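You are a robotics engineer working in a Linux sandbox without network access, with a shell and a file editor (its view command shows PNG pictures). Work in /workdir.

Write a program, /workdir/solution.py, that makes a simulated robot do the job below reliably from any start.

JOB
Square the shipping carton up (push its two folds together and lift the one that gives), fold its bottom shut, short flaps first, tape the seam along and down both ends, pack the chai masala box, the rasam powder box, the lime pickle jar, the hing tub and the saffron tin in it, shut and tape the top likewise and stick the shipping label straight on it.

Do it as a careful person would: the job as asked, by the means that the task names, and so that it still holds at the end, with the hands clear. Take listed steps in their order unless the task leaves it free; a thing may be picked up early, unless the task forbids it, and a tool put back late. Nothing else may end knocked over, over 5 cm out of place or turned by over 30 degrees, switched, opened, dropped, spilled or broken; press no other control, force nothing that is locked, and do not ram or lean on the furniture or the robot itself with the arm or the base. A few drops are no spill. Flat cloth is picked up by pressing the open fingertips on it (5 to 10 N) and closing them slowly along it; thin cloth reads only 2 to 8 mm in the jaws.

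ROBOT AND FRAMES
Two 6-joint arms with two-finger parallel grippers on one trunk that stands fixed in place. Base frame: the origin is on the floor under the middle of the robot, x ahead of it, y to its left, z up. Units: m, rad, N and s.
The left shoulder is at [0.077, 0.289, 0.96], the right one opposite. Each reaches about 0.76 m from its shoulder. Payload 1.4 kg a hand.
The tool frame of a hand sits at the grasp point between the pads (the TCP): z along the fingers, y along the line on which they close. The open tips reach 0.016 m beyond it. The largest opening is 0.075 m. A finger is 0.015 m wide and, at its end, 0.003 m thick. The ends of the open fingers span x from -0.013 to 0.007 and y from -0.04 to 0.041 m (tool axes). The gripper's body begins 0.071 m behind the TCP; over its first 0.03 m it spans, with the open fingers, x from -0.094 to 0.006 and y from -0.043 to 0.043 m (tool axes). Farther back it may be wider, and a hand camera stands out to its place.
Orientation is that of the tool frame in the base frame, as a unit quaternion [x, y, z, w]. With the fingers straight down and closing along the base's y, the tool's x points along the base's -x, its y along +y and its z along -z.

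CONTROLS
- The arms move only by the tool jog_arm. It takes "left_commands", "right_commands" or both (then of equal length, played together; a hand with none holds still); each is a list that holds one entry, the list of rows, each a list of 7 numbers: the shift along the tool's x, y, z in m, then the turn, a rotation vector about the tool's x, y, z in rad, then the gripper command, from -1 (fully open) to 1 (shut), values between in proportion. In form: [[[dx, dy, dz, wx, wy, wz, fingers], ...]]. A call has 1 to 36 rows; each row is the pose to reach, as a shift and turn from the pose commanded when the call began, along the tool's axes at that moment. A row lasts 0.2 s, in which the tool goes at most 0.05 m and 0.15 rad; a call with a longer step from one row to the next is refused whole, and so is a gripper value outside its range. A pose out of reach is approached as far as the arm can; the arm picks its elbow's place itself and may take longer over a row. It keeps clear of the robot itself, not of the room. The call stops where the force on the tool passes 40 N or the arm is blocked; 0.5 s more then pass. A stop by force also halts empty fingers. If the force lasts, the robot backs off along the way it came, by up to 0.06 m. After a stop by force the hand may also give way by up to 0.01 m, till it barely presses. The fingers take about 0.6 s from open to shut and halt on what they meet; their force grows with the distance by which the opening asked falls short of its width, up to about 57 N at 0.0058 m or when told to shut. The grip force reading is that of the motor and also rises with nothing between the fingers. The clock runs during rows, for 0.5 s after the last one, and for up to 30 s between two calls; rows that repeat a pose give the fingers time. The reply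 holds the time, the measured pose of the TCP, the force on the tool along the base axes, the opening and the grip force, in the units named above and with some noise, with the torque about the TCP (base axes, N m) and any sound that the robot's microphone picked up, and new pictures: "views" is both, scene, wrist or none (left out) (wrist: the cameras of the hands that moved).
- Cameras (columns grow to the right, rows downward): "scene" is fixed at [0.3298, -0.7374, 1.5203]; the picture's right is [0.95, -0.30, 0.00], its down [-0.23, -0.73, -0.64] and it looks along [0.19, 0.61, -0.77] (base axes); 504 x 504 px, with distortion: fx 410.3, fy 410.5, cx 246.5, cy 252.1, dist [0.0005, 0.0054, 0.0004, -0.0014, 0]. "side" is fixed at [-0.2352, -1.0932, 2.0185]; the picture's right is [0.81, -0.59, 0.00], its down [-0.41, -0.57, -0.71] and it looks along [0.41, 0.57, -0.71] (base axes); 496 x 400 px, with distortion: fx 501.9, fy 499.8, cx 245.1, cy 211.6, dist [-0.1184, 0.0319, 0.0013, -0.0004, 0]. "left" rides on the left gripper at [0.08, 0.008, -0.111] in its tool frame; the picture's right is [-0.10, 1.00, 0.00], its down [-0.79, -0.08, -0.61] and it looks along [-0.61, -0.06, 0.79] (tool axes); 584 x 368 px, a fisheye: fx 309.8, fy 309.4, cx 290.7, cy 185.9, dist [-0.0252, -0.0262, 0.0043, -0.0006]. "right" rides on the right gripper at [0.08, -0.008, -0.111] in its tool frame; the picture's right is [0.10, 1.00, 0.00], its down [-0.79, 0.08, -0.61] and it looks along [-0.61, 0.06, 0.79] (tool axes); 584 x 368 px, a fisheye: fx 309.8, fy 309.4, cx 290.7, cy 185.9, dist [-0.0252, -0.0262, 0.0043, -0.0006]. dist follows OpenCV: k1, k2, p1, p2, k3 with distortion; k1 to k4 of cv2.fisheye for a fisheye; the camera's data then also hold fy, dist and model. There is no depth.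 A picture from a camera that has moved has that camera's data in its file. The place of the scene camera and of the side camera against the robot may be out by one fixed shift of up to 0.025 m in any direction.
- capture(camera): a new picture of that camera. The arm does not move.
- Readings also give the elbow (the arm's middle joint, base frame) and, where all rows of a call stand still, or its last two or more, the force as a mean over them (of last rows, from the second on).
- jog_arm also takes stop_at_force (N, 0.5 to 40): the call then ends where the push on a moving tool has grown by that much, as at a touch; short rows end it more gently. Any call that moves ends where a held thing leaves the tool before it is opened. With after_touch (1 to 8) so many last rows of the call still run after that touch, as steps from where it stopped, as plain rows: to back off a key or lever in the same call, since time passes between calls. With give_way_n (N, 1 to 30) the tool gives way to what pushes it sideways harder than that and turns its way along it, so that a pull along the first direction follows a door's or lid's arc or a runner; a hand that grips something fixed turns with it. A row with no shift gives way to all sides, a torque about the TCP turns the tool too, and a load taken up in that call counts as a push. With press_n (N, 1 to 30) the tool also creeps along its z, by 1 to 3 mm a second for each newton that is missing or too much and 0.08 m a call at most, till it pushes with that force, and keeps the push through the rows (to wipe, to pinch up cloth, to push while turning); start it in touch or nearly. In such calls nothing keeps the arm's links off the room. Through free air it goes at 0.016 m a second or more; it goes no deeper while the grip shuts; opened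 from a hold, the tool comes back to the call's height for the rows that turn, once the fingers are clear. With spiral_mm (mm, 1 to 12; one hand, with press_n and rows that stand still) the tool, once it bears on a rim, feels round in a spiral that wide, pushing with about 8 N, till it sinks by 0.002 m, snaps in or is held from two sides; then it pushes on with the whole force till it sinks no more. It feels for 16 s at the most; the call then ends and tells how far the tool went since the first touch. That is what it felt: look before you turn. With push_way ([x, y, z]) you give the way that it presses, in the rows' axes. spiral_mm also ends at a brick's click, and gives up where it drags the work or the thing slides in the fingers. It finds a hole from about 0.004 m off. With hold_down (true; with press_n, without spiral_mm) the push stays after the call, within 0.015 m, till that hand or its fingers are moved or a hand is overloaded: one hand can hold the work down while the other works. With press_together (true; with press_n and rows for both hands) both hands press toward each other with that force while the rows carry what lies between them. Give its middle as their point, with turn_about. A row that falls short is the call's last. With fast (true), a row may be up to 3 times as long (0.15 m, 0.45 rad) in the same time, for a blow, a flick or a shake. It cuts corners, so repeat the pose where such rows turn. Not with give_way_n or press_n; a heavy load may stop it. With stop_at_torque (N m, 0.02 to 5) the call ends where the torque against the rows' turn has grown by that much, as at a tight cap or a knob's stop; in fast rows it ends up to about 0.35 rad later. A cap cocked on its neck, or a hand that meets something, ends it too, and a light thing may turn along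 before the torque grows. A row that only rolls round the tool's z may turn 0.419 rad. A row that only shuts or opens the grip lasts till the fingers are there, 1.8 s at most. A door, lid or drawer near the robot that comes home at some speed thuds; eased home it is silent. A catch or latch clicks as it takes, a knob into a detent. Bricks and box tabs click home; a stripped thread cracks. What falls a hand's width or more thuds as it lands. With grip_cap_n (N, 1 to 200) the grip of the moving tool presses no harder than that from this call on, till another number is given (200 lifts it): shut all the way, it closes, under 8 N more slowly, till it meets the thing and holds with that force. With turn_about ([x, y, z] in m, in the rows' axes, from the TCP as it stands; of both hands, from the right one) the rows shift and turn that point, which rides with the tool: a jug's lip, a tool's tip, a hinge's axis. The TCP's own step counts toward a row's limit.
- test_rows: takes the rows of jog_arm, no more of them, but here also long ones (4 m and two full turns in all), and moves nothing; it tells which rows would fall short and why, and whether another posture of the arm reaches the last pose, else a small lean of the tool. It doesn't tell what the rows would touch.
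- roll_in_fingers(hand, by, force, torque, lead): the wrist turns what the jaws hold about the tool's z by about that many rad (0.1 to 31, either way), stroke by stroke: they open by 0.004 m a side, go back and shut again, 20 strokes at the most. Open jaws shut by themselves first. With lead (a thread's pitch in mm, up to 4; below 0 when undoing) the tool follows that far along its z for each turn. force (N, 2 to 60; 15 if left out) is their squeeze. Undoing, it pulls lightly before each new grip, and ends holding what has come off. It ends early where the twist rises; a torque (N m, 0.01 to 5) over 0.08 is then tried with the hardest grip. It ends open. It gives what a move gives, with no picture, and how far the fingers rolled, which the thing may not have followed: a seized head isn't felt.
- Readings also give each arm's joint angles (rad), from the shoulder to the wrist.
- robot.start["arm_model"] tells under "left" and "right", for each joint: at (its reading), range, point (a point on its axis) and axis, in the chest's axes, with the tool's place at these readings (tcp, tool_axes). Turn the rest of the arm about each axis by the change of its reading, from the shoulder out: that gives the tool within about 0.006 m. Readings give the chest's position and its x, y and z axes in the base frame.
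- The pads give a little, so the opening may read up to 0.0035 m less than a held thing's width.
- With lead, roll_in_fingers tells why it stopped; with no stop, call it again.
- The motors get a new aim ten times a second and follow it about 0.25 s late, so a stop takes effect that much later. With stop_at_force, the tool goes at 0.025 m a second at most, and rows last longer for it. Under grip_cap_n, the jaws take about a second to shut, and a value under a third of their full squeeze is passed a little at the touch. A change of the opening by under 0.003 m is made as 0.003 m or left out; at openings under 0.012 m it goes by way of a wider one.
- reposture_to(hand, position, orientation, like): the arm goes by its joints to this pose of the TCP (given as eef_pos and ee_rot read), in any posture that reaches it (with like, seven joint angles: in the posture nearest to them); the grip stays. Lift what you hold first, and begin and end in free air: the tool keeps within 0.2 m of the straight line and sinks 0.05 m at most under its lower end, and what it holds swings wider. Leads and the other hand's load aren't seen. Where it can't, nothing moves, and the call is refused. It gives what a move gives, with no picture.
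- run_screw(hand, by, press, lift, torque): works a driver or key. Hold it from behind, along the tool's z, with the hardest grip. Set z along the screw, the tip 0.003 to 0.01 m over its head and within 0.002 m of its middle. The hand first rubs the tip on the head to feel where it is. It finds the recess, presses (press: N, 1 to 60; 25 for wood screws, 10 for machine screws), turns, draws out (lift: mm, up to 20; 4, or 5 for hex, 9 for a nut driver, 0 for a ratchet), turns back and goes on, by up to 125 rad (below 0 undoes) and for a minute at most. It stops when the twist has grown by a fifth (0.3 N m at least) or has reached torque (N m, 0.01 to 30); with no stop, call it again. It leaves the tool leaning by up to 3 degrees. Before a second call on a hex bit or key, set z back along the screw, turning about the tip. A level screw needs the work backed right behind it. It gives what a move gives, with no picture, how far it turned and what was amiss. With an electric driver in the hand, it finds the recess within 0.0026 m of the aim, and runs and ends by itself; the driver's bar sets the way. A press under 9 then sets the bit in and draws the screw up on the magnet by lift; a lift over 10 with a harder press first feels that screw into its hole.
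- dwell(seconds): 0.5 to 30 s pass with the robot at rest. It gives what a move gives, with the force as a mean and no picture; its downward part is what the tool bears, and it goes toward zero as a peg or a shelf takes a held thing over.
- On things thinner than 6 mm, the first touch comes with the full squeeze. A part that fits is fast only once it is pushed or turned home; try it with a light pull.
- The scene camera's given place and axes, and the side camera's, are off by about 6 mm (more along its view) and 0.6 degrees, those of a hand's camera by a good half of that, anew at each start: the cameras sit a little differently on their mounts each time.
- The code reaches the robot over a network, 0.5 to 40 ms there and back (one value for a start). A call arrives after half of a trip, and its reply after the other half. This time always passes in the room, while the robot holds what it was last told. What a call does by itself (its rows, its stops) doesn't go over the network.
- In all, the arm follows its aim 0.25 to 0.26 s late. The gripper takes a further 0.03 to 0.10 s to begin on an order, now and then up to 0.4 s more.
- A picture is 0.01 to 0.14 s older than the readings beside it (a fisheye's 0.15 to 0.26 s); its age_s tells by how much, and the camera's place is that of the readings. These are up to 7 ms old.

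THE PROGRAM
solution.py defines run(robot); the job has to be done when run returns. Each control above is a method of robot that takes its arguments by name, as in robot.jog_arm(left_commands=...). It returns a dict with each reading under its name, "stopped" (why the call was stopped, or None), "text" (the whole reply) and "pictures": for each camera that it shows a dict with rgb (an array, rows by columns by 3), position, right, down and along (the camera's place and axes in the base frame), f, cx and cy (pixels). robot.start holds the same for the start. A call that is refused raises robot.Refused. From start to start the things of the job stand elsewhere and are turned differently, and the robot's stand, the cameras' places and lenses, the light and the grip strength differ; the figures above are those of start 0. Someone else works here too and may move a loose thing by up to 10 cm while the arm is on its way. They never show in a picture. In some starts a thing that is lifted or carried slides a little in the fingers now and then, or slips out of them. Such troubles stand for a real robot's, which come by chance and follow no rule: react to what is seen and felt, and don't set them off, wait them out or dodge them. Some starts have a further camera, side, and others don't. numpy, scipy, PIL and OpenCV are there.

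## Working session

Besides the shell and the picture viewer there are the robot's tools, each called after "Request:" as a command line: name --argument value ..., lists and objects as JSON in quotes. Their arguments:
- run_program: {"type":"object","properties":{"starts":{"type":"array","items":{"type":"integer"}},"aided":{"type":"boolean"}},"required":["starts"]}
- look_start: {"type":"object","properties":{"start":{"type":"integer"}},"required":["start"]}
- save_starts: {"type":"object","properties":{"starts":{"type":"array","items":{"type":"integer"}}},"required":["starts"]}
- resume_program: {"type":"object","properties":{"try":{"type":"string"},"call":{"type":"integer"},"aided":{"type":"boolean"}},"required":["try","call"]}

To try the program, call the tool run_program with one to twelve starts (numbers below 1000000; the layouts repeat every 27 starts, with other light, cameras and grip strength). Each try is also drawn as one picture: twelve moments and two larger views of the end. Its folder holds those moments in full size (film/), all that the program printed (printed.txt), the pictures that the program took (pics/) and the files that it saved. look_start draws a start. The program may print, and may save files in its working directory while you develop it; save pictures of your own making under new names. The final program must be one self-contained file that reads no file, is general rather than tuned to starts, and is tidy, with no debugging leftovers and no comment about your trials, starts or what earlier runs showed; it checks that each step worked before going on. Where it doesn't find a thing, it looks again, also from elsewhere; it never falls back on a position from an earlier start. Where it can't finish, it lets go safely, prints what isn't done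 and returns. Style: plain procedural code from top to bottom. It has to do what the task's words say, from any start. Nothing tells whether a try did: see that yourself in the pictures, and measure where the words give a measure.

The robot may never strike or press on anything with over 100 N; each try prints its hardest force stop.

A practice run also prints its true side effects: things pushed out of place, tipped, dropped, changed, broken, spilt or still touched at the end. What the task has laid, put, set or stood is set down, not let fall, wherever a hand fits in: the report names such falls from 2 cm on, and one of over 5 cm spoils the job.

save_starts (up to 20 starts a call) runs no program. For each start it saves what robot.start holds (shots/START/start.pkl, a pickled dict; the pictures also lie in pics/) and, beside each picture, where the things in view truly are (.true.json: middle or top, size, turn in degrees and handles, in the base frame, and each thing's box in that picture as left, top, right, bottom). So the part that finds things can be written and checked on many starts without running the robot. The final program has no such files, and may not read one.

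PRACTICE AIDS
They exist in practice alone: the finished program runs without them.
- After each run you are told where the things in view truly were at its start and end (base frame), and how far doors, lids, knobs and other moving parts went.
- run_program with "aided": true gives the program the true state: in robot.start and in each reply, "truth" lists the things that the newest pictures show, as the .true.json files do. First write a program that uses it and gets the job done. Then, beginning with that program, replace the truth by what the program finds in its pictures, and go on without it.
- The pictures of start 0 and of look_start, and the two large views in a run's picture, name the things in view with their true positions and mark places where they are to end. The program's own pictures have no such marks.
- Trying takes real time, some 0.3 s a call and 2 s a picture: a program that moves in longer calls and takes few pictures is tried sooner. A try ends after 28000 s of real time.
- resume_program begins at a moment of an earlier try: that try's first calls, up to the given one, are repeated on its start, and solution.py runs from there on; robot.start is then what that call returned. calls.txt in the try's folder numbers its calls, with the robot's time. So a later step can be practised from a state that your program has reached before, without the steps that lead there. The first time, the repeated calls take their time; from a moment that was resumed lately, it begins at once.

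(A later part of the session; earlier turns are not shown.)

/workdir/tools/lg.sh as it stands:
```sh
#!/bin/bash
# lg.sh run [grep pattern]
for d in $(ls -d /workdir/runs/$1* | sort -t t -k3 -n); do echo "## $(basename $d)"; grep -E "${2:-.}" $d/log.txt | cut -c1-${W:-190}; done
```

```bash
cd /workdir; W=260 tools/lg.sh 101_start0 | grep -v "! eased" | sed -n '/== 1 squar/,$p'
```

```text
[63 100s] == 1 squaring the carton up
[68 106s]    flat [ 0.526 -0.242] 1 0.97/1.00 err [-1. -1.] 0
[68 106s]    drag [ 0.526 -0.242  0.012] 0.022 0 {'left': [array([12., 20.]), array([12., 10.])], 'right': [array([12., 10.]), array([12., 30.])]}
[75 119s]    short of [ 0. -3. -0.] [ 2. -3.  0.]
[81 125s]    flat [ 0.45  -0.278] 0 0.99/0.95 err [-6. -1.] 1
[88 141s]    crack 29 0.401 0.002 0.036
[90 146s]    94 [-0.  6.  3.] [ 24. -96.  48.]
[91 148s]    >> stopped in row 4 (right hand): the force on the tool passed its limit at 40 N (the readings are from after the stop); the commande [-0.8, 1.9, 1.7] [0.9, -1.0, 0.2]
[94 152s]    99 [1. 8. 2.] [ 11. -72.  42.]
[96 156s]    >> heard: thud
[97 159s]    138 [  0.  16. -28.]
[104 167s]    lying [ 0.428 -0.116] [  7. -76.] 1.00/0.95 err [-3.  0.] | leftW=12 [0.424, -0.031, 0.742] yaw -83 tilt 0
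[108 167s]    flat [ 0.432 -0.115] 8 0.98/0.88 err [ 2. -1.] 1
[108 167s]    drag [ 0.432 -0.115  0.139] 0.025 0 {'left': [array([12., 10.]), array([12., 10.])], 'right': [array([12., 10.]), array([12., 30.])]}
[108 167s]    in the way ['hing tub', 'rasam powder box']
[114 174s]    found hing tub [0.4491 0.1688 0.    ] 0.99 0.78
[114 174s]      err hing tub [ 5. -3.]  tilt 0
[119 181s]    gripped hing tub 0.0392 0.04
[123 186s]    put hing tub 0.0392 [ 0. -1.  3.]
[125 188s]    in the way ['rasam powder box']
[131 192s]    found rasam powder box [0.3767 0.157  2.296 ] 0.97 0.68
[131 192s]      err rasam powder box [ 7. -2.] 0 tilt 0
[135 198s]    gripped rasam powder box 0.0332 0.034
[143 209s]    put rasam powder box 0.0332 [-4. -1.  1.]
[152 226s]    short of [-5. -4. -0.] [ 3. -4.  0.]
[153 227s]    short of [-3. -3. -0.] [ 1. -3.  0.]
[159 233s]    flat [ 0.45  -0.279] -1 0.98/0.89 err [ 2. -4.] 2
[166 248s]    crack 31 0.392 0.002 0.053
[168 254s]    94 [-5. -3.  3.] [-3.  1. -4.]
[169 257s]    99 [-3.  1.  3.] [-3. -2.  6.]
[172 264s]    138 [ 3. -3.  6.]
[179 272s]    lying [ 0.439 -0.231] [ -4. -12.] 1.00/0.97 err [-2.  1.] |  [0.445, -0.21, 0.742] yaw -95 tilt 0
[179 272s] == ckpt 2 call 179 17:45:15 cpu 14
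[179 272s] == 2 standing it up
[182 280s]    >> stopped in row 6 (right hand): the held thing left the tool; the commanded pose is now the measured one [-0.6, 0.2, -0.3] [0.4, -0.1, -0.1]
[182 280s]    pinch 0.0103 9.2
[191 297s]    box [ 0.525 -0.168] -1 skew=-20 0.99/0.98 err [-1. -1.] -1 | backB=-5 leftW=69
[191 297s] == ckpt 3 call 191 17:45:53 cpu 14
[191 297s] == 3 folding its bottom shut
[193 305s]    pinch right 0.0027 56.5 [ 1.  0. -1.]
[200 318s]    box [ 0.435 -0.14 ] 3 skew=-5 right=20 1.00/0.98 err [-1.  0.] -1 | backB=-6 leftW=86 rightB=26
[202 324s]    pinch left 0.0024 56.7 [2. 4. 1.]
[208 335s]    box [ 0.451 -0.14 ] 3 skew=-4 left=23 1.00/0.98 err [-1. -0.] -1 | backB=-6 leftB=24 leftW=87 rightB=26
[210 346s]    short [ 2. -0.  6.] [ 2. -2.  5.]
[212 352s]    bar [-1. -4. -3.]
[213 354s]    bridge [-0. -4. -5.]
[217 358s]    box [ 0.454 -0.139] 2 1.00/0.97 err [-0. -0.] -1 | backB=-6 backT=3 leftB=94 rightB=99
[219 365s]    pinch far 0.0027 57.1 [ 2.  2. -1.]
[220 368s]    far 40 [-3.  0. -6.]
[225 373s]    box [ 0.446 -0.136] 2 0.97/0.98 err [-5. -1.] -1 | backB=63 leftB=88 rightB=88
[229 380s]    far shut [-3.  1. -2.]
[234 385s]    box [ 0.449 -0.131] 3 1.00/0.97 err [-2.  1.] -1 | 
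[236 392s]    pinch near 0.0027 56.6 [0. 0. 1.]
[240 405s]    held [-14.  -2.   1.]
[245 413s]    box [ 0.452 -0.132] 3 0.99/0.98 err [-1.  2.] 0 | frontB=84
[245 413s] == ckpt 4 call 245 17:48:39 cpu 16
[245 413s] == 4 taping the bottom
[252 426s]    gun at hover [0.    0.001 0.   ] 0.9952 0.8454
[252 426s]      err gun [-2.  1.] 1 tilt 0
[256 431s]    gripped gun 0.0219 57
[260 442s]      gun tack true-model vuz [-4.  1. -9.] tilt 90 90 roller [   0. -101.   52.]
[261 445s]    >> heard: rip, rip
[261 445s]      gun tack pressed true-model vuz [-2.  0. -8.] tilt 91 91 roller [  4. -78.  21.]
[262 448s]    >> heard: rip
[263 451s]    >> heard: snap
[268 456s]    box [ 0.452 -0.131] 2 far=93 near=87 1.00/0.97 err [-2.  3.] -2 | 
[271 466s]    short of [1. 1. 1.] [ 5.  3. -1.]
[272 467s]    short of [ 1. -1.  1.] [ 2. -3. -1.]
[277 472s]    box [ 0.438 -0.136] 48 1.00/0.96 err [0. 3.] 1 | 
[283 480s]      gun before sight true-model vuz [-3. -0. -9.] tilt 89 90 roller [ -0. -20.  40.]
[283 480s]    sighted [8. 0. 3.] [-0.1 -2.7] 0.9094 0.642
[283 480s]      gun sighted true-model vuz [-0.  4. -6.] tilt 89 88 roller [-10. -24.  37.]
[291 493s]    >> heard: rip
[292 494s]      gun leg true-model vuz [-1. -1. -3.] tilt 91 89 roller [  -4. -132.  -45.]
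[293 495s]      gun leg trimmed true-model vuz [-1. -1. -3.] tilt 90 88 roller [  -9. -127.  -43.]
[294 497s]    >> heard: rip
[294 497s]      gun leg true-model vuz [-1. -2. -3.] tilt 90 88 roller [  -8. -127.  -13.]
[295 498s]      gun leg trimmed true-model vuz [-2. -1. -3.] tilt 89 87 roller [  -5. -127.  -11.]
[299 506s]      gun top true-model vuz [ 1.  3. -2.] tilt 93 90 roller [  -1. -102.   16.]
[301 511s]    >> heard: snap
[307 518s]    box [ 0.434 -0.137] 47 1.00/0.96 err [1. 3.] 2 | 
[307 518s]    laid False +++++++--+++++++++++++----------------- +++-++++++++++-----------
[314 532s]      err gun [-7. -1.] -1 tilt 0
[320 534s]    gun at hover [0.006 0.002 0.013] 0.9967 0.8322
[320 534s]      err gun [-1.  1.] 0 tilt 0
[322 538s]    gripped gun 0.0219 57
[331 553s]      gun before sight true-model vuz [-3.  3. -5.] tilt 89 91 roller [  3. -22.  44.]
[331 553s]    sighted [2. 0. 3.] [ 1.  -3.1] 0.9159 0.6303
[331 553s]      gun sighted true-model vuz [ 1.  4. -7.] tilt 89 88 roller [ -8. -23.  46.]
[340 567s]    >> heard: rip
[341 568s]      gun leg true-model vuz [-1. -1. -3.] tilt 91 90 roller [  -0. -132.  -39.]
[342 570s]    >> heard: rip
[342 570s]      gun leg true-model vuz [ 0. -2. -4.] tilt 90 89 roller [  -7. -130.  -14.]
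[343 571s]    >> heard: rip
[343 571s]      gun leg trimmed true-model vuz [-1. -2. -4.] tilt 89 88 roller [  -5. -130.  -10.]
[347 578s]    >> heard: rip
[347 578s]      gun top true-model vuz [ 1.  4. -3.] tilt 92 90 roller [  -3. -103.   17.]
[348 581s]    >> heard: rip, rip
[348 581s]      gun top true-model vuz [ 1.  3. -3.] tilt 92 91 roller [  6. -28.  17.]
[350 587s]    >> heard: snap
[356 594s]    box [ 0.432 -0.138] 47 1.00/0.96 err [1. 2.] 1 | 
[356 594s]    laid False ++++++++++++++++++++++----------------- ++++++++++++++-----------
[363 608s]      err gun [-6. -4.] -2 tilt 0
[369 611s]    gun at hover [0.004 0.005 0.028] 0.9953 0.8019
[369 611s]      err gun [-2.  1.] 0 tilt 0
[373 616s]    gripped gun 0.0219 57.2
[382 631s]      gun before sight true-model vuz [ -5.   0. -10.] tilt 88 90 roller [ -3. -19.  38.]
[382 631s]    sighted [7. 3. 8.] [ 1.8 -3.2] 0.9175 0.6444
[382 631s]      gun sighted true-model vuz [ 2.  6. -8.] tilt 88 87 roller [-17. -24.  36.]
[391 645s]    >> heard: rip
[392 646s]      gun leg true-model vuz [  1.   1. -10.] tilt 92 90 roller [  -1. -134.  -37.]
[393 648s]    >> heard: rip
[393 648s]      gun leg true-model vuz [  2.  -1. -10.] tilt 91 89 roller [  -8. -131.  -16.]
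[394 649s]      gun leg trimmed true-model vuz [  1.  -0. -11.] tilt 90 88 roller [  -5. -131.  -11.]
[398 656s]      gun top true-model vuz [ 3.  3. -9.] tilt 94 91 roller [   5. -105.   23.]
[399 659s]    >> heard: snap
[406 668s]    box [ 0.433 -0.137] 47 1.00/0.96 err [0. 2.] 1 | 
[406 668s]    laid False ++++++++++++++++++++++----------------- ++++++++++++++-----------
[413 682s]      err gun [-13.  -1.] -2 tilt 0
[413 682s] TROUBLE the tape is not down all along
```

```bash
cd /workdir; cat src/seal.py src/carton.py; ls runs/101_start0/pics | tail -30
```

```text
from fold import *


# The tape sticks only near the seam; these shifts across it are tried in turn.
SEARCH = V(0, 0.011, -0.011, 0.022, -0.022)
# How far the roller goes down the end walls, and the places along the seam at which the tape is looked for.
LEG, TRACK = 0.04, np.r_[-0.158, -0.146, -0.134, np.linspace(-0.11, 0.11, 19), 0.134, 0.146, 0.158]


def roller_pose(box, u, z, pitch, along=0.0, down=0.0, v=0.0):
    """The right hand's pose with the gun's roller over the seam, nose down by some degrees, and its push."""
    A = rot(Z, box[1])
    R = A @ rot(X, deg(pitch)) @ np.column_stack([-Y, Z, -X])
    return spot(box, v, u, z) + R @ (G.grasp[0] - ROLLER), R @ G.grasp[1], 1.0, A @ V(0, along, -down)


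def roller_at(box):
    """Where the roller is by the arm's readings: across, along and above the carton."""
    return (fingertip('right') - box[0]) @ rot(Z, box[1])


def rips(ways, **kw):
    """Moves the hands slowly; returns whether tape was heard to come off the roll."""
    G.heard = ''
    go(ways, **{'step': 0.008, 'turn': 0.08, **kw})
    return 'rip' in G.heard


def tack():
    """Tapes the right half of the seam while the left hand holds the long flaps down."""
    box = (G.box.c, G.box.psi)
    for v in SEARCH:
        def at(u, z, *push):
            return roller_pose(box, u, z, 85, *push, v=v)
        travel({'right': at(-0.1, 0.05)}, pace=0.08)
        settle('right')
        G.spy.gun('tack')  # dev
        stuck = rips({'right': [at(-0.1, 0.016), at(-0.1, 0.014, 0, 5), at(-0.1, 0.014, 0, 10), at(-0.1, 0.014, 0, 10), at(-0.085, 0.014, 2, 10)]})
        G.spy.gun('tack pressed')  # dev
        stuck = stuck and rips({'right': [at(-0.01, 0.014, 2, 10)]})
        u = -0.01 if stuck else -0.085
        go({'right': [at(u, 0.014, 0, 4), at(u, 0.02), at(u - 0.01, 0.06), at(-0.1, 0.09), at(-0.17, 0.06)]}, step=0.02)
        if stuck:
            go({'left': [hold_pose(box, 0.002, 5), hold_pose(box, 0.004), hold_pose(box, 0.06)]}, step=0.015)
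            see_box('left', free=('far', 'near'))
            if min(G.box.flaps['far'], G.box.flaps['near']) < 70:
                raise Trouble('the tape did not hold the flaps')
            set_box(far=90, near=90)
            return True
    raise Trouble('the tape would not stick')


def end_pose(box, v=0.0, gap=0.0, push=0.0, up=0.0):
    """The left hand's shut fingertips on the left end wall."""
    A = rot(Z, box[1])
    return (*tip(spot(box, v, LONG / 2 + 0.005 + gap, up - 0.032), A @ lean(-90, 45, -90)), 1.0, -A @ Y * push)


def gun_clamp(box, off, gap=0.0, push=0.0, up=0.0):
    """The shut carton between the left fingertips and the gun's roller, which are off its middle so as to turn it."""
    return {'left': end_pose(box, off, gap, push, up), 'right': roller_pose(box, -0.134 - gap, up - 0.04, 85, push, v=-off)}


def finger_clamp(box, off, gap=0.0, push=0.0, up=0.0):
    """The open carton between both hands' fingertips."""
    return {h: clamp_pose(h, spot(box, SIDE[h] * off, 0, up - 0.045), box[1], 85, gap, push) for h in HANDS}


def taping_turn(x):
    """The carton's turn at which the gun reaches both its ends, by how far out it stands."""
    return deg(46 + 200 * (x - 0.43))


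def slide_box(clamp, turn=lambda x: 0.0):
    """Slides the carton to the work place and turns it."""
    for attempt in range(4):
        c, psi, goal = G.box.c, G.box.psi, turn(G.work[0])
        if np.abs(c[:2] - G.work).max() < 0.015 + 0.008 * attempt * (2 - G.box.legs) and abs(psi - turn(c[0])) < deg(4 + attempt):
            return
        off = -0.008 * np.sign(goal - psi) * (abs(goal - psi) > deg(8))

        def at(k, *a):
            return clamp((c + (V(*G.work, c[2]) - c) * k, psi + (goal - psi) * k), off, *a)
        travel(at(0, 0.03), grip=1.0, pace=0.08)
        together([at(0), at(0, 0, 2), at(0, 0, 3.5)], step=0.008)
        together([at(k, 0, 3.5) for k in (0.2, 0.4, 0.6, 0.8, 1, 1)], step=0.012, turn=0.07)
        make_good(at(1, 0, 3.5))
        together([at(1), at(1, 0.025), at(1, 0.03, 0, 0.05)], step=0.015)
        set_box(c=G.work, psi=goal)
        see_box(*(h for h in HANDS if not G.load[h]))


def sight_gun(box):
    """Holds the gun over the carton and measures how it sits in the hand."""
    travel({'right': roller_pose(box, -0.02, 0.04, 68)}, pace=0.08)
    travel({'left': LOOKOUT['left']}, grip=1.0, hold=2)
    settle('right')
    cams = [dict(cam, arms=cam['arms'][:18]) for cam in map(snap, ('left', *G.watchers))]
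    p, R = pose('right')
    A = R @ G.grasp[1].T

    def gun(x):
        return p + A @ (x[:3] - G.grasp[0]), A @ turned(V(x[3], x[4], 0))

    def shape(x):
        at, B = gun(x)
        return {kind: [at + lump @ B.T] for kind, lump in (('tape red / drab paper', ROLL), ('red / drab paper tape', HUB), ('red / drab paper', HANDLE))}
    x, pure, full = match(cams, shape, np.zeros(5), (0.005, 0.005, 0.005, 0.02, 0.04), 0.03)
    G.spy.gun('before sight')  # dev
    log('   sighted', (x[:3] * 1000).round(), np.degrees(x[3:]).round(1), pure, full)  # dev
    if pure > 0.85 and full > 0.3:
        at, B = gun(x - V(0.003, -0.002, 0, 0, 0))
        carry_gun((B.T @ (p - at), B.T @ R))
    G.spy.gun('sighted')  # dev
    go({'right': [roller_pose(box, -0.1, 0.06, 70), roller_pose(box, -0.17, 0.05, 76)]}, step=0.025)


def brace_pose(box, gap=0.0, down=0.0, along=0.0):
    """The left hand astride the far edge, with one pad on the top."""
    R = rot(Z, box[1]) @ lean(-135, 42, -90)
    return spot(box, 0.058, 0.02, 0.002 + gap) - R @ V(0, -0.0375, 0.016), R, -1.0, rot(Z, box[1]) @ V(0, along, -down)


def roll_wall(box, s, start, end, pitch, guess):
    """Rolls over the left (1) or right (-1) end wall, farther to the side each time till the tape sticks. Returns where across it did, or None."""
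    for side in guess + SEARCH:
        def at(u, z, push, trim=np.zeros(3)):
            return {'right': roller_pose(box, s * u, z + trim[2], pitch, -s * push, v=side + trim[0]), 'left': brace_pose(box, 0, 18, s * push * 0.35)}
        together([at(0.143, start, 0)], step=0.012)
        settle('right', tol=0.004)
        G.heard, trim = '', np.zeros(3)
        together([at(0.134, start, push) for push in (1, 3.5, 6)], step=0.006)
        for z in (start, end):
            together([at(0.134, z, 8, trim)] * 2, step=0.006)
            G.spy.gun('leg')  # dev
            off = V(side, 0, z) - roller_at(box) * (1, 0, 1)
            if np.abs(off).max() > 0.004:
                trim = np.clip(trim + off, -0.012, 0.012)
                together([at(0.134, z, 8, trim)] * 2, step=0.004)
                G.spy.gun('leg trimmed')  # dev
        firm = s * roller_at(box)[1] > 0.105
        together([at(0.134, end, 4, trim), at(0.136, end, 0), at(0.144, end, 0)], step=0.008)
        if not firm:
            break
        if 'rip' in G.heard:
            return side
    return None


def roll_top(box, side):
    """Takes the tape over the right edge, along the seam and over the left edge.

    Returns how much higher than expected the roller ran, or None if the tape did not come off the roll all the way."""
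    def at(*a, trim=0.0):
        return roller_pose(box, *a, v=side + trim)
    go({'right': [at(-0.142, 0.033, 76)]}, step=0.012)
    settle('right', tol=0.004)
    go({'right': [at(-0.106, 0.033, 75), at(-0.103, 0.014, 74), at(-0.103, 0.014, 74, 0, 5), at(-0.103, 0.014, 74, 0, 9)]}, step=0.008)
    trim = rise = 0.0
    for u, pitch in ((-0.03, 68), (0.04, 57), (0.116, 42)):
        G.spy.gun('top')  # dev
        v, _, z = roller_at(box)
        trim, rise = np.clip(trim + 0.7 * (side - v), -0.012, 0.012), np.clip(z - 0.016, -0.004, 0.012)
        if z < 0.002 or not rips({'right': [at(u, 0.014 + rise, pitch, 1, 9, trim=trim)]}):
            return None
    go({'right': [at(0.116, 0.014 + rise, 42, 0, 4, trim=trim), at(0.118, 0.022 + rise, 40), at(0.147, 0.022 + rise, 40)]}, step=0.008)
    return rise


def strip():
    """One strip of tape up the right end, along the seam and down the left end, while the left hand holds the carton. Returns whether it is down."""
    box = (G.box.c, G.box.psi)

    def at(*a):
        return roller_pose(box, *a)
    sight_gun(box)
    travel({'left': brace_pose(box, 0.03)}, grip=-1.0)
    settle('left')
    G.point['left'] = V(0, -0.0375, 0.016)
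    go({'left': [brace_pose(box, 0.002)] + [brace_pose(box, 0, down) for down in (6, 12, 18, 18)]}, step=0.01)
    travel({'right': at(-0.155, -LEG, 84)}, pace=0.08)
    side = roll_wall(box, -1, -LEG, -0.008, 84, 0.0)
    rise = None if side is None else roll_top(box, 1.3 * side)
    laid = rise is not None and roll_wall(box, 1, rise - 0.008, rise - LEG, 40, 1.3 * side) is not None
    u = roller_at(box)[1]
    u, pitch = u + 0.012 * np.sign(u), np.interp(u, (-0.14, 0.14), (80, 48))
    go({'right': [(*aim('right'), 1.0, 0 * Z), at(u, max(-0.03, roller_at(box)[2] + 0.01), pitch), at(u, 0.09, max(70, pitch))]}, step=0.015)
    go({'left': [brace_pose(box, 0, 12), brace_pose(box, 0, 6), brace_pose(box), brace_pose(box, 0.04)]}, step=0.02)
    unload('left')
    travel({'left': LOOKOUT['left']})
    go({'right': [at(min(u, 0), 0.07, 70), at(-0.17, 0.06, 70)]}, step=0.025)
    see_box('left')
    log('   laid', laid, ''.join(' +-'[k] for k in tape_seen(np.arange(-0.19, 0.191, 0.01))), ''.join(' +-'[k] for k in tape_seen(TRACK)))  # dev
    return laid and (tape_seen(TRACK) < 0).sum() < 2


def seal():
    """Tapes the seam that is on top; for that the carton is turned so that the gun reaches both ends."""
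    def work():
        fetch_gun()
        if not tacked:
            tacked.append(tack())
        if not any(laid):
            slide_box(gun_clamp, taping_turn)
            laid.append(strip())
        if any(laid) and G.box.legs:
            slide_box(gun_clamp)
        lay_gun(G.rack)
    tacked, laid = [], []
    for _ in range(3):
        with_gun(work)
        if any(laid):
            return
    raise Trouble('the tape is not down all along')


def clamp_pose(h, p, psi, turn, gap=0.0, squeeze=0.0):
    """Shut fingertips on an end wall, on an axis through p that the carton can swing round; the hand is turned about that axis."""
    A, s = rot(Z, psi), SIDE[h]
    R = A @ rot(Y, deg(turn - (60 if h == 'left' else 75))) @ lean(-90 * s, *((55 - turn / 8, 0) if h == 'left' else (45, 180)))
    return (*tip(p + A @ Y * s * (0.128 + gap), R), 1.0, -s * squeeze * A @ Y)


def flip():
    """Turns the carton over: held near its open end, it swings round as it is lifted, and is set down on its taped bottom."""
    def at(p, psi, *a):
        return {h: clamp_pose(h, p, psi, *a) for h in HANDS}

    def over(dx, z, *a):
        return at(V(G.work[0] + dx, G.work[1], TABLE + z), 0.0, *a)
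    box, G.work = see_box(*HANDS), G.packing
    for across, high in ((-0.026, 0.1), (-0.03, 0.097), (-0.022, 0.102)):
        p = V(*spot(box, across, 0, 0)[:2], TABLE + high)
        travel(at(p, box[1], 0, 0.026), grip=1.0)
        settle(*HANDS)
        together([at(p, box[1], 0, 0, squeeze) for squeeze in (0, 2, 5, 10, 10)], step=0.008)
        log('   clamp', *(((fingertip(h) - p) * 1000).round() for h in HANDS))  # dev
        together([over(-0.024, 0.14, 0, 0, 10)] + [over(-0.02, 0.175, turn, 0, 10) for turn in (0, 0, 0, 0, 0, 0, 45, 45, 85, 85, 85)], step=0.008)
        together([over(-0.02, 0.14, 85, 0, 10), over(0.01, 0.12, 85, 0, 10), over(0.035, 0.087, 85, 0, 10)], step=0.008)
        together([over(0.035, 0.087, 85, 0, 5), over(0.035, 0.087, 85), over(0.035, 0.1, 85, 0.03)], step=0.008)
        set_box(c=G.work, psi=0.0, skew=0.0, legs=False, **dict.fromkeys(SIDES, 0))
        box = see_box(*HANDS, free=HANDS)
        log('   legs', tape_seen(V(-0.215, -0.205, -0.195, 0.195, 0.205, 0.215)))  # dev
        if G.box.sure > 0.9 and tape_seen(V(-0.215, -0.205, -0.195, 0.195, 0.205, 0.215)).sum() > 0:
            straighten()
            return slide_box(finger_clamp)
    raise Trouble('the carton did not come to stand on its bottom')


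from things import *

RIM = 0.051
SIDES = ('left', 'right', 'far', 'near')
CARDBOARD = 'card tape / table paper'
LOOKOUT = {'left': (V(0.28, 0.13, 1.04), lean(-72, 38, -70)), 'right': (V(0.22, -0.34, 1.02), lean(0, 45, -35))}


def sides(c, psi, skew=0.0):
    """For each side of a carton whose rim has its middle at c: the middle of its hinge, its outward direction and its length."""
    square, leaning = rot(Z, psi), rot(Z, psi + skew)
    return {'left': (c + square @ Y * LONG / 2 - Z * CARD, leaning @ Y, WIDE), 'right': (c - square @ Y * LONG / 2 - Z * CARD, -leaning @ Y, WIDE),
            'far': (c + leaning @ X * WIDE / 2, square @ X, LONG), 'near': (c - leaning @ X * WIDE / 2, -square @ X, LONG)}


def panels(c, psi, skew, flaps, legs):
    """Walls and upper flaps as (middle of one edge, its direction, way to the opposite edge, length); legs: the lower flaps are straight."""
    out = {}
    for name, (hinge, n, length) in sides(c, psi, skew).items():
        a, along = deg(flaps[name]), np.cross(Z, n)
        out['wall ' + name] = (hinge, along, -Z * (2 * (hinge[2] - c[2] + RIM) + (FLAP if legs else 0.002)), length)
        out['flap ' + name] = (hinge, along, (Z * math.cos(a) - n * math.sin(a)) * FLAP, length - 0.006)
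    return out


def sheets(parts):
    """The panels, with their thickness, cut into lumps that are small enough to stay convex in a fisheye's picture."""
    out = []
    for mid, along, way, length in parts.values():
        A = np.array([along * length, way, unit(np.cross(along, way)) * CARD])
        out += [mid + cuboid(a, a + 0.5, 0, 1, -0.5, 0.5) @ A for a in (-0.5, 0)]
    return out


def set_box(**news):
    """Notes what is known of the standing carton (c, psi, skew, legs, angles of the upper flaps), also as obstacles."""
    box = G.box
    for key, value in news.items():
        (box.flaps if key in SIDES else vars(box))[key] = value
    box.c = V(*box.c[:2], TABLE + (2 * RIM + FLAP if box.legs else 2 * RIM + 0.002))
    G.blocks.pop('carton', None)
    for name, (mid, along, way, length) in panels(box.c, box.psi, box.skew, box.flaps, box.legs).items():
        G.blocks[name] = (mid + way / 2, frame(way, x=along), V(length, CARD, np.linalg.norm(way)) / 2)
    return box.c, box.psi


def look(*hands):
    """New pictures from the fixed cameras, and from these hands once they are at their lookouts."""
    away = {h: LOOKOUT[h] for h in hands if np.abs(reach(h, *LOOKOUT[h]) - G.q[h]).max() > 0.02 or G.grip[h] > -1}
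    if away:
        travel(away, grip=-1.0, hold=2)
    G.cams = [snap(name) for name in (*hands, *G.watchers)]
    if hands: log('   lookout', *((lag(h) * 1000).round() for h in hands)) if max(np.linalg.norm(lag(h)) for h in hands) > 0.007 else 0  # dev
    return G.cams


def fit_box(cams, legs, free, guess=None, loose=1.0):
    """Fits the standing carton's place, and its skew and flaps if named in free. Returns the news, the fit's purity and its score."""
    box = G.box
    rim = TABLE + (2 * RIM + FLAP if legs else 2 * RIM + 0.002)

    def news(x):
        return {'skew': box.skew, **box.flaps, 'c': V(x[0], x[1], rim), 'psi': x[2], 'legs': legs, **dict(zip(free, x[3:]))}

    def shape(x):
        n = news(x)
        return {CARDBOARD: sheets(panels(n['c'], n['psi'], n['skew'], n, legs))}
    x = [*(guess or (*box.c[:2], box.psi)), *(box.skew if k == 'skew' else box.flaps[k] for k in free)]
    x, pure, _ = match(cams, shape, x, [0.012 * loose, 0.012 * loose, 0.08 * loose, *(0.08 if k == 'skew' else 12 for k in free)], 0.04 * loose)
    return news(x), pure, covered(cams, shape(x))


def covered(cams, parts):
    """The share of the cardboard in and just round an outline that lies inside it."""
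    inside = near = 0.0
    for w in windows(cams, parts, 0.03):
        for crop, mask in outlines(w, parts):
            reach = int(0.025 * w[2] * w[0]['f'][0] / np.linalg.norm(parts[CARDBOARD][0][0] - w[0]['p'])) | 1
            card = np.maximum(crop, 0) / w[2] ** 2
            inside, near = inside + card[mask > 0].sum(), near + card[cv2.dilate(mask, np.ones((2 * reach + 1,) * 2)) > 0].sum()
    return inside / (near + 1)


def see_box(*hands, free=(), close=()):
    """Measures the standing carton, also with hands that stay close to it; returns the middle of its rim and its turn."""
    cams = look(*hands) + [snap(h) for h in close]
    best = fit_box(cams, G.box.legs, free)
    if min(best[1:]) < 0.94:
        tries = [fit_box(cams, G.box.legs, free, (*(G.box.c[:2] + d), G.box.psi), 3.0) for d in ((0, 0), (0.06, 0), (-0.06, 0), (0, 0.06), (0, -0.06))]
        best = max([best] + tries, key=lambda e: e[1] + e[2])
    G.box.sure = min(best[1:])
    set_box(**best[0])
    G.spy.box(cams, best, free)  # dev
    return G.box.c, G.box.psi


def tape_seen(way):
    """What the last look showed at some distances along the seam from its middle and on down the end walls: tape (1), bare card (-1) or neither."""
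    A, u = rot(Z, G.box.psi), np.clip(way, -0.122, 0.122)
    P = G.box.c + np.stack(np.broadcast_arrays(V(-0.045, -0.012, 0.012, 0.045)[:, None], u, 0.002 - np.abs(way - u)), -1) @ A.T
    out = np.where((way == u)[:, None], Z, np.sign(u)[:, None] * (A @ Y))
    tape, bare = np.zeros((2, len(way)), bool)
    for cam in G.cams:
        brown(cam)
        px, to = project(cam, P), cam['p'] - P[1]
        rb, rg = sample(cam['rb'], px), sample(cam['rg'], px)
        card = is_card(rb, rg) & in_view(cam, px, 2) & (sample(unhidden(cam), px) > 0.9)
        shown = card[0] & card[3] & ((to * out).sum(1) > 0.2 * np.linalg.norm(to, axis=1))
        more = rb[1:3].max(0) - np.maximum(rb[0], rb[3])
        tape, bare = tape | (shown & (more > 0.13)), bare | (shown & card[1] & card[2])
    return np.where(tape, 1, -1 * bare)


def lying_frame(x):
    """Middle and axes of the opened carton as it lies on a long wall, bottom flaps toward the robot; x = (x, y, turn, skew)."""
    return V(x[0], x[1], TABLE + WIDE / 2 * math.cos(x[3]) + CARD / 2), rot(Z, x[2]) @ rot(Y, -math.pi / 2)


def lying_shape(x):
    mid, A = lying_frame(x)
    return {CARDBOARD: [mid + lump @ A.T for lump in sheets(panels(Z * RIM, 0, x[3], dict.fromkeys(SIDES, 0), True))]}


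def see_lying(guess):
    """Place (x, y, turn, skew) of the lying carton and how well that fits."""
    cams = look(*HANDS)
    fits = [match(cams, lying_shape, (*guess[:3], deg(skew)), (0.015, 0.015, 0.08, 0.15), 0.07) for skew in (-18, -45, -75)]
    x, pure, cover = max(((x, pure, covered(cams, lying_shape(x))) for x, pure, _ in fits), key=lambda e: e[1] + e[2])
    G.spy.lying(cams, x, pure, cover)  # dev
    return x, min(pure, cover)


def see_flat(guess):
    """Place (x, y, turn) of the flat carton, looked for near a guess and then everywhere."""
    cams = look(*HANDS)

    def shape(x):
        return {CARDBOARD: [placed(x, cuboid(a * 0.135, (a + 1) * 0.135, b * 0.1025, (b + 1) * 0.1025, 0.002, 0.012)) for a in (-1, 0) for b in (-2, -1, 0, 1)]}
    x, pure, _ = match(cams, shape, guess, (0.015, 0.015, 0.08), 0.07)
    if min(pure, covered(cams, shape(x))) < 0.94:
        anew = find_flat(cams)
        if anew is None:
            raise Trouble('the flat carton is not to be seen')
        anew[2] += math.pi * round((guess[2] - anew[2]) / math.pi)
        x, pure, _ = match(cams, shape, anew, (0.01, 0.01, 0.05), 0.05)
    G.spy.flat(cams, x, pure, covered(cams, shape(x)))  # dev
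    G.blocks['carton'] = block((*x[:2], TABLE + 0.007), x[2], (0.272, 0.41, 0.014))
    return x
363_left.json
363_left.png
364_scene.json
364_scene.png
365_side.json
365_side.png
389_left.json
389_left.png
390_scene.json
390_scene.png
391_side.json
391_side.png
402_right.json
402_right.png
403_scene.json
403_scene.png
404_side.json
404_side.png
415_left.json
415_left.png
416_scene.json
416_scene.png
417_side.json
417_side.png
440_left.json
440_left.png
441_scene.json
441_scene.png
442_side.json
442_side.png
```

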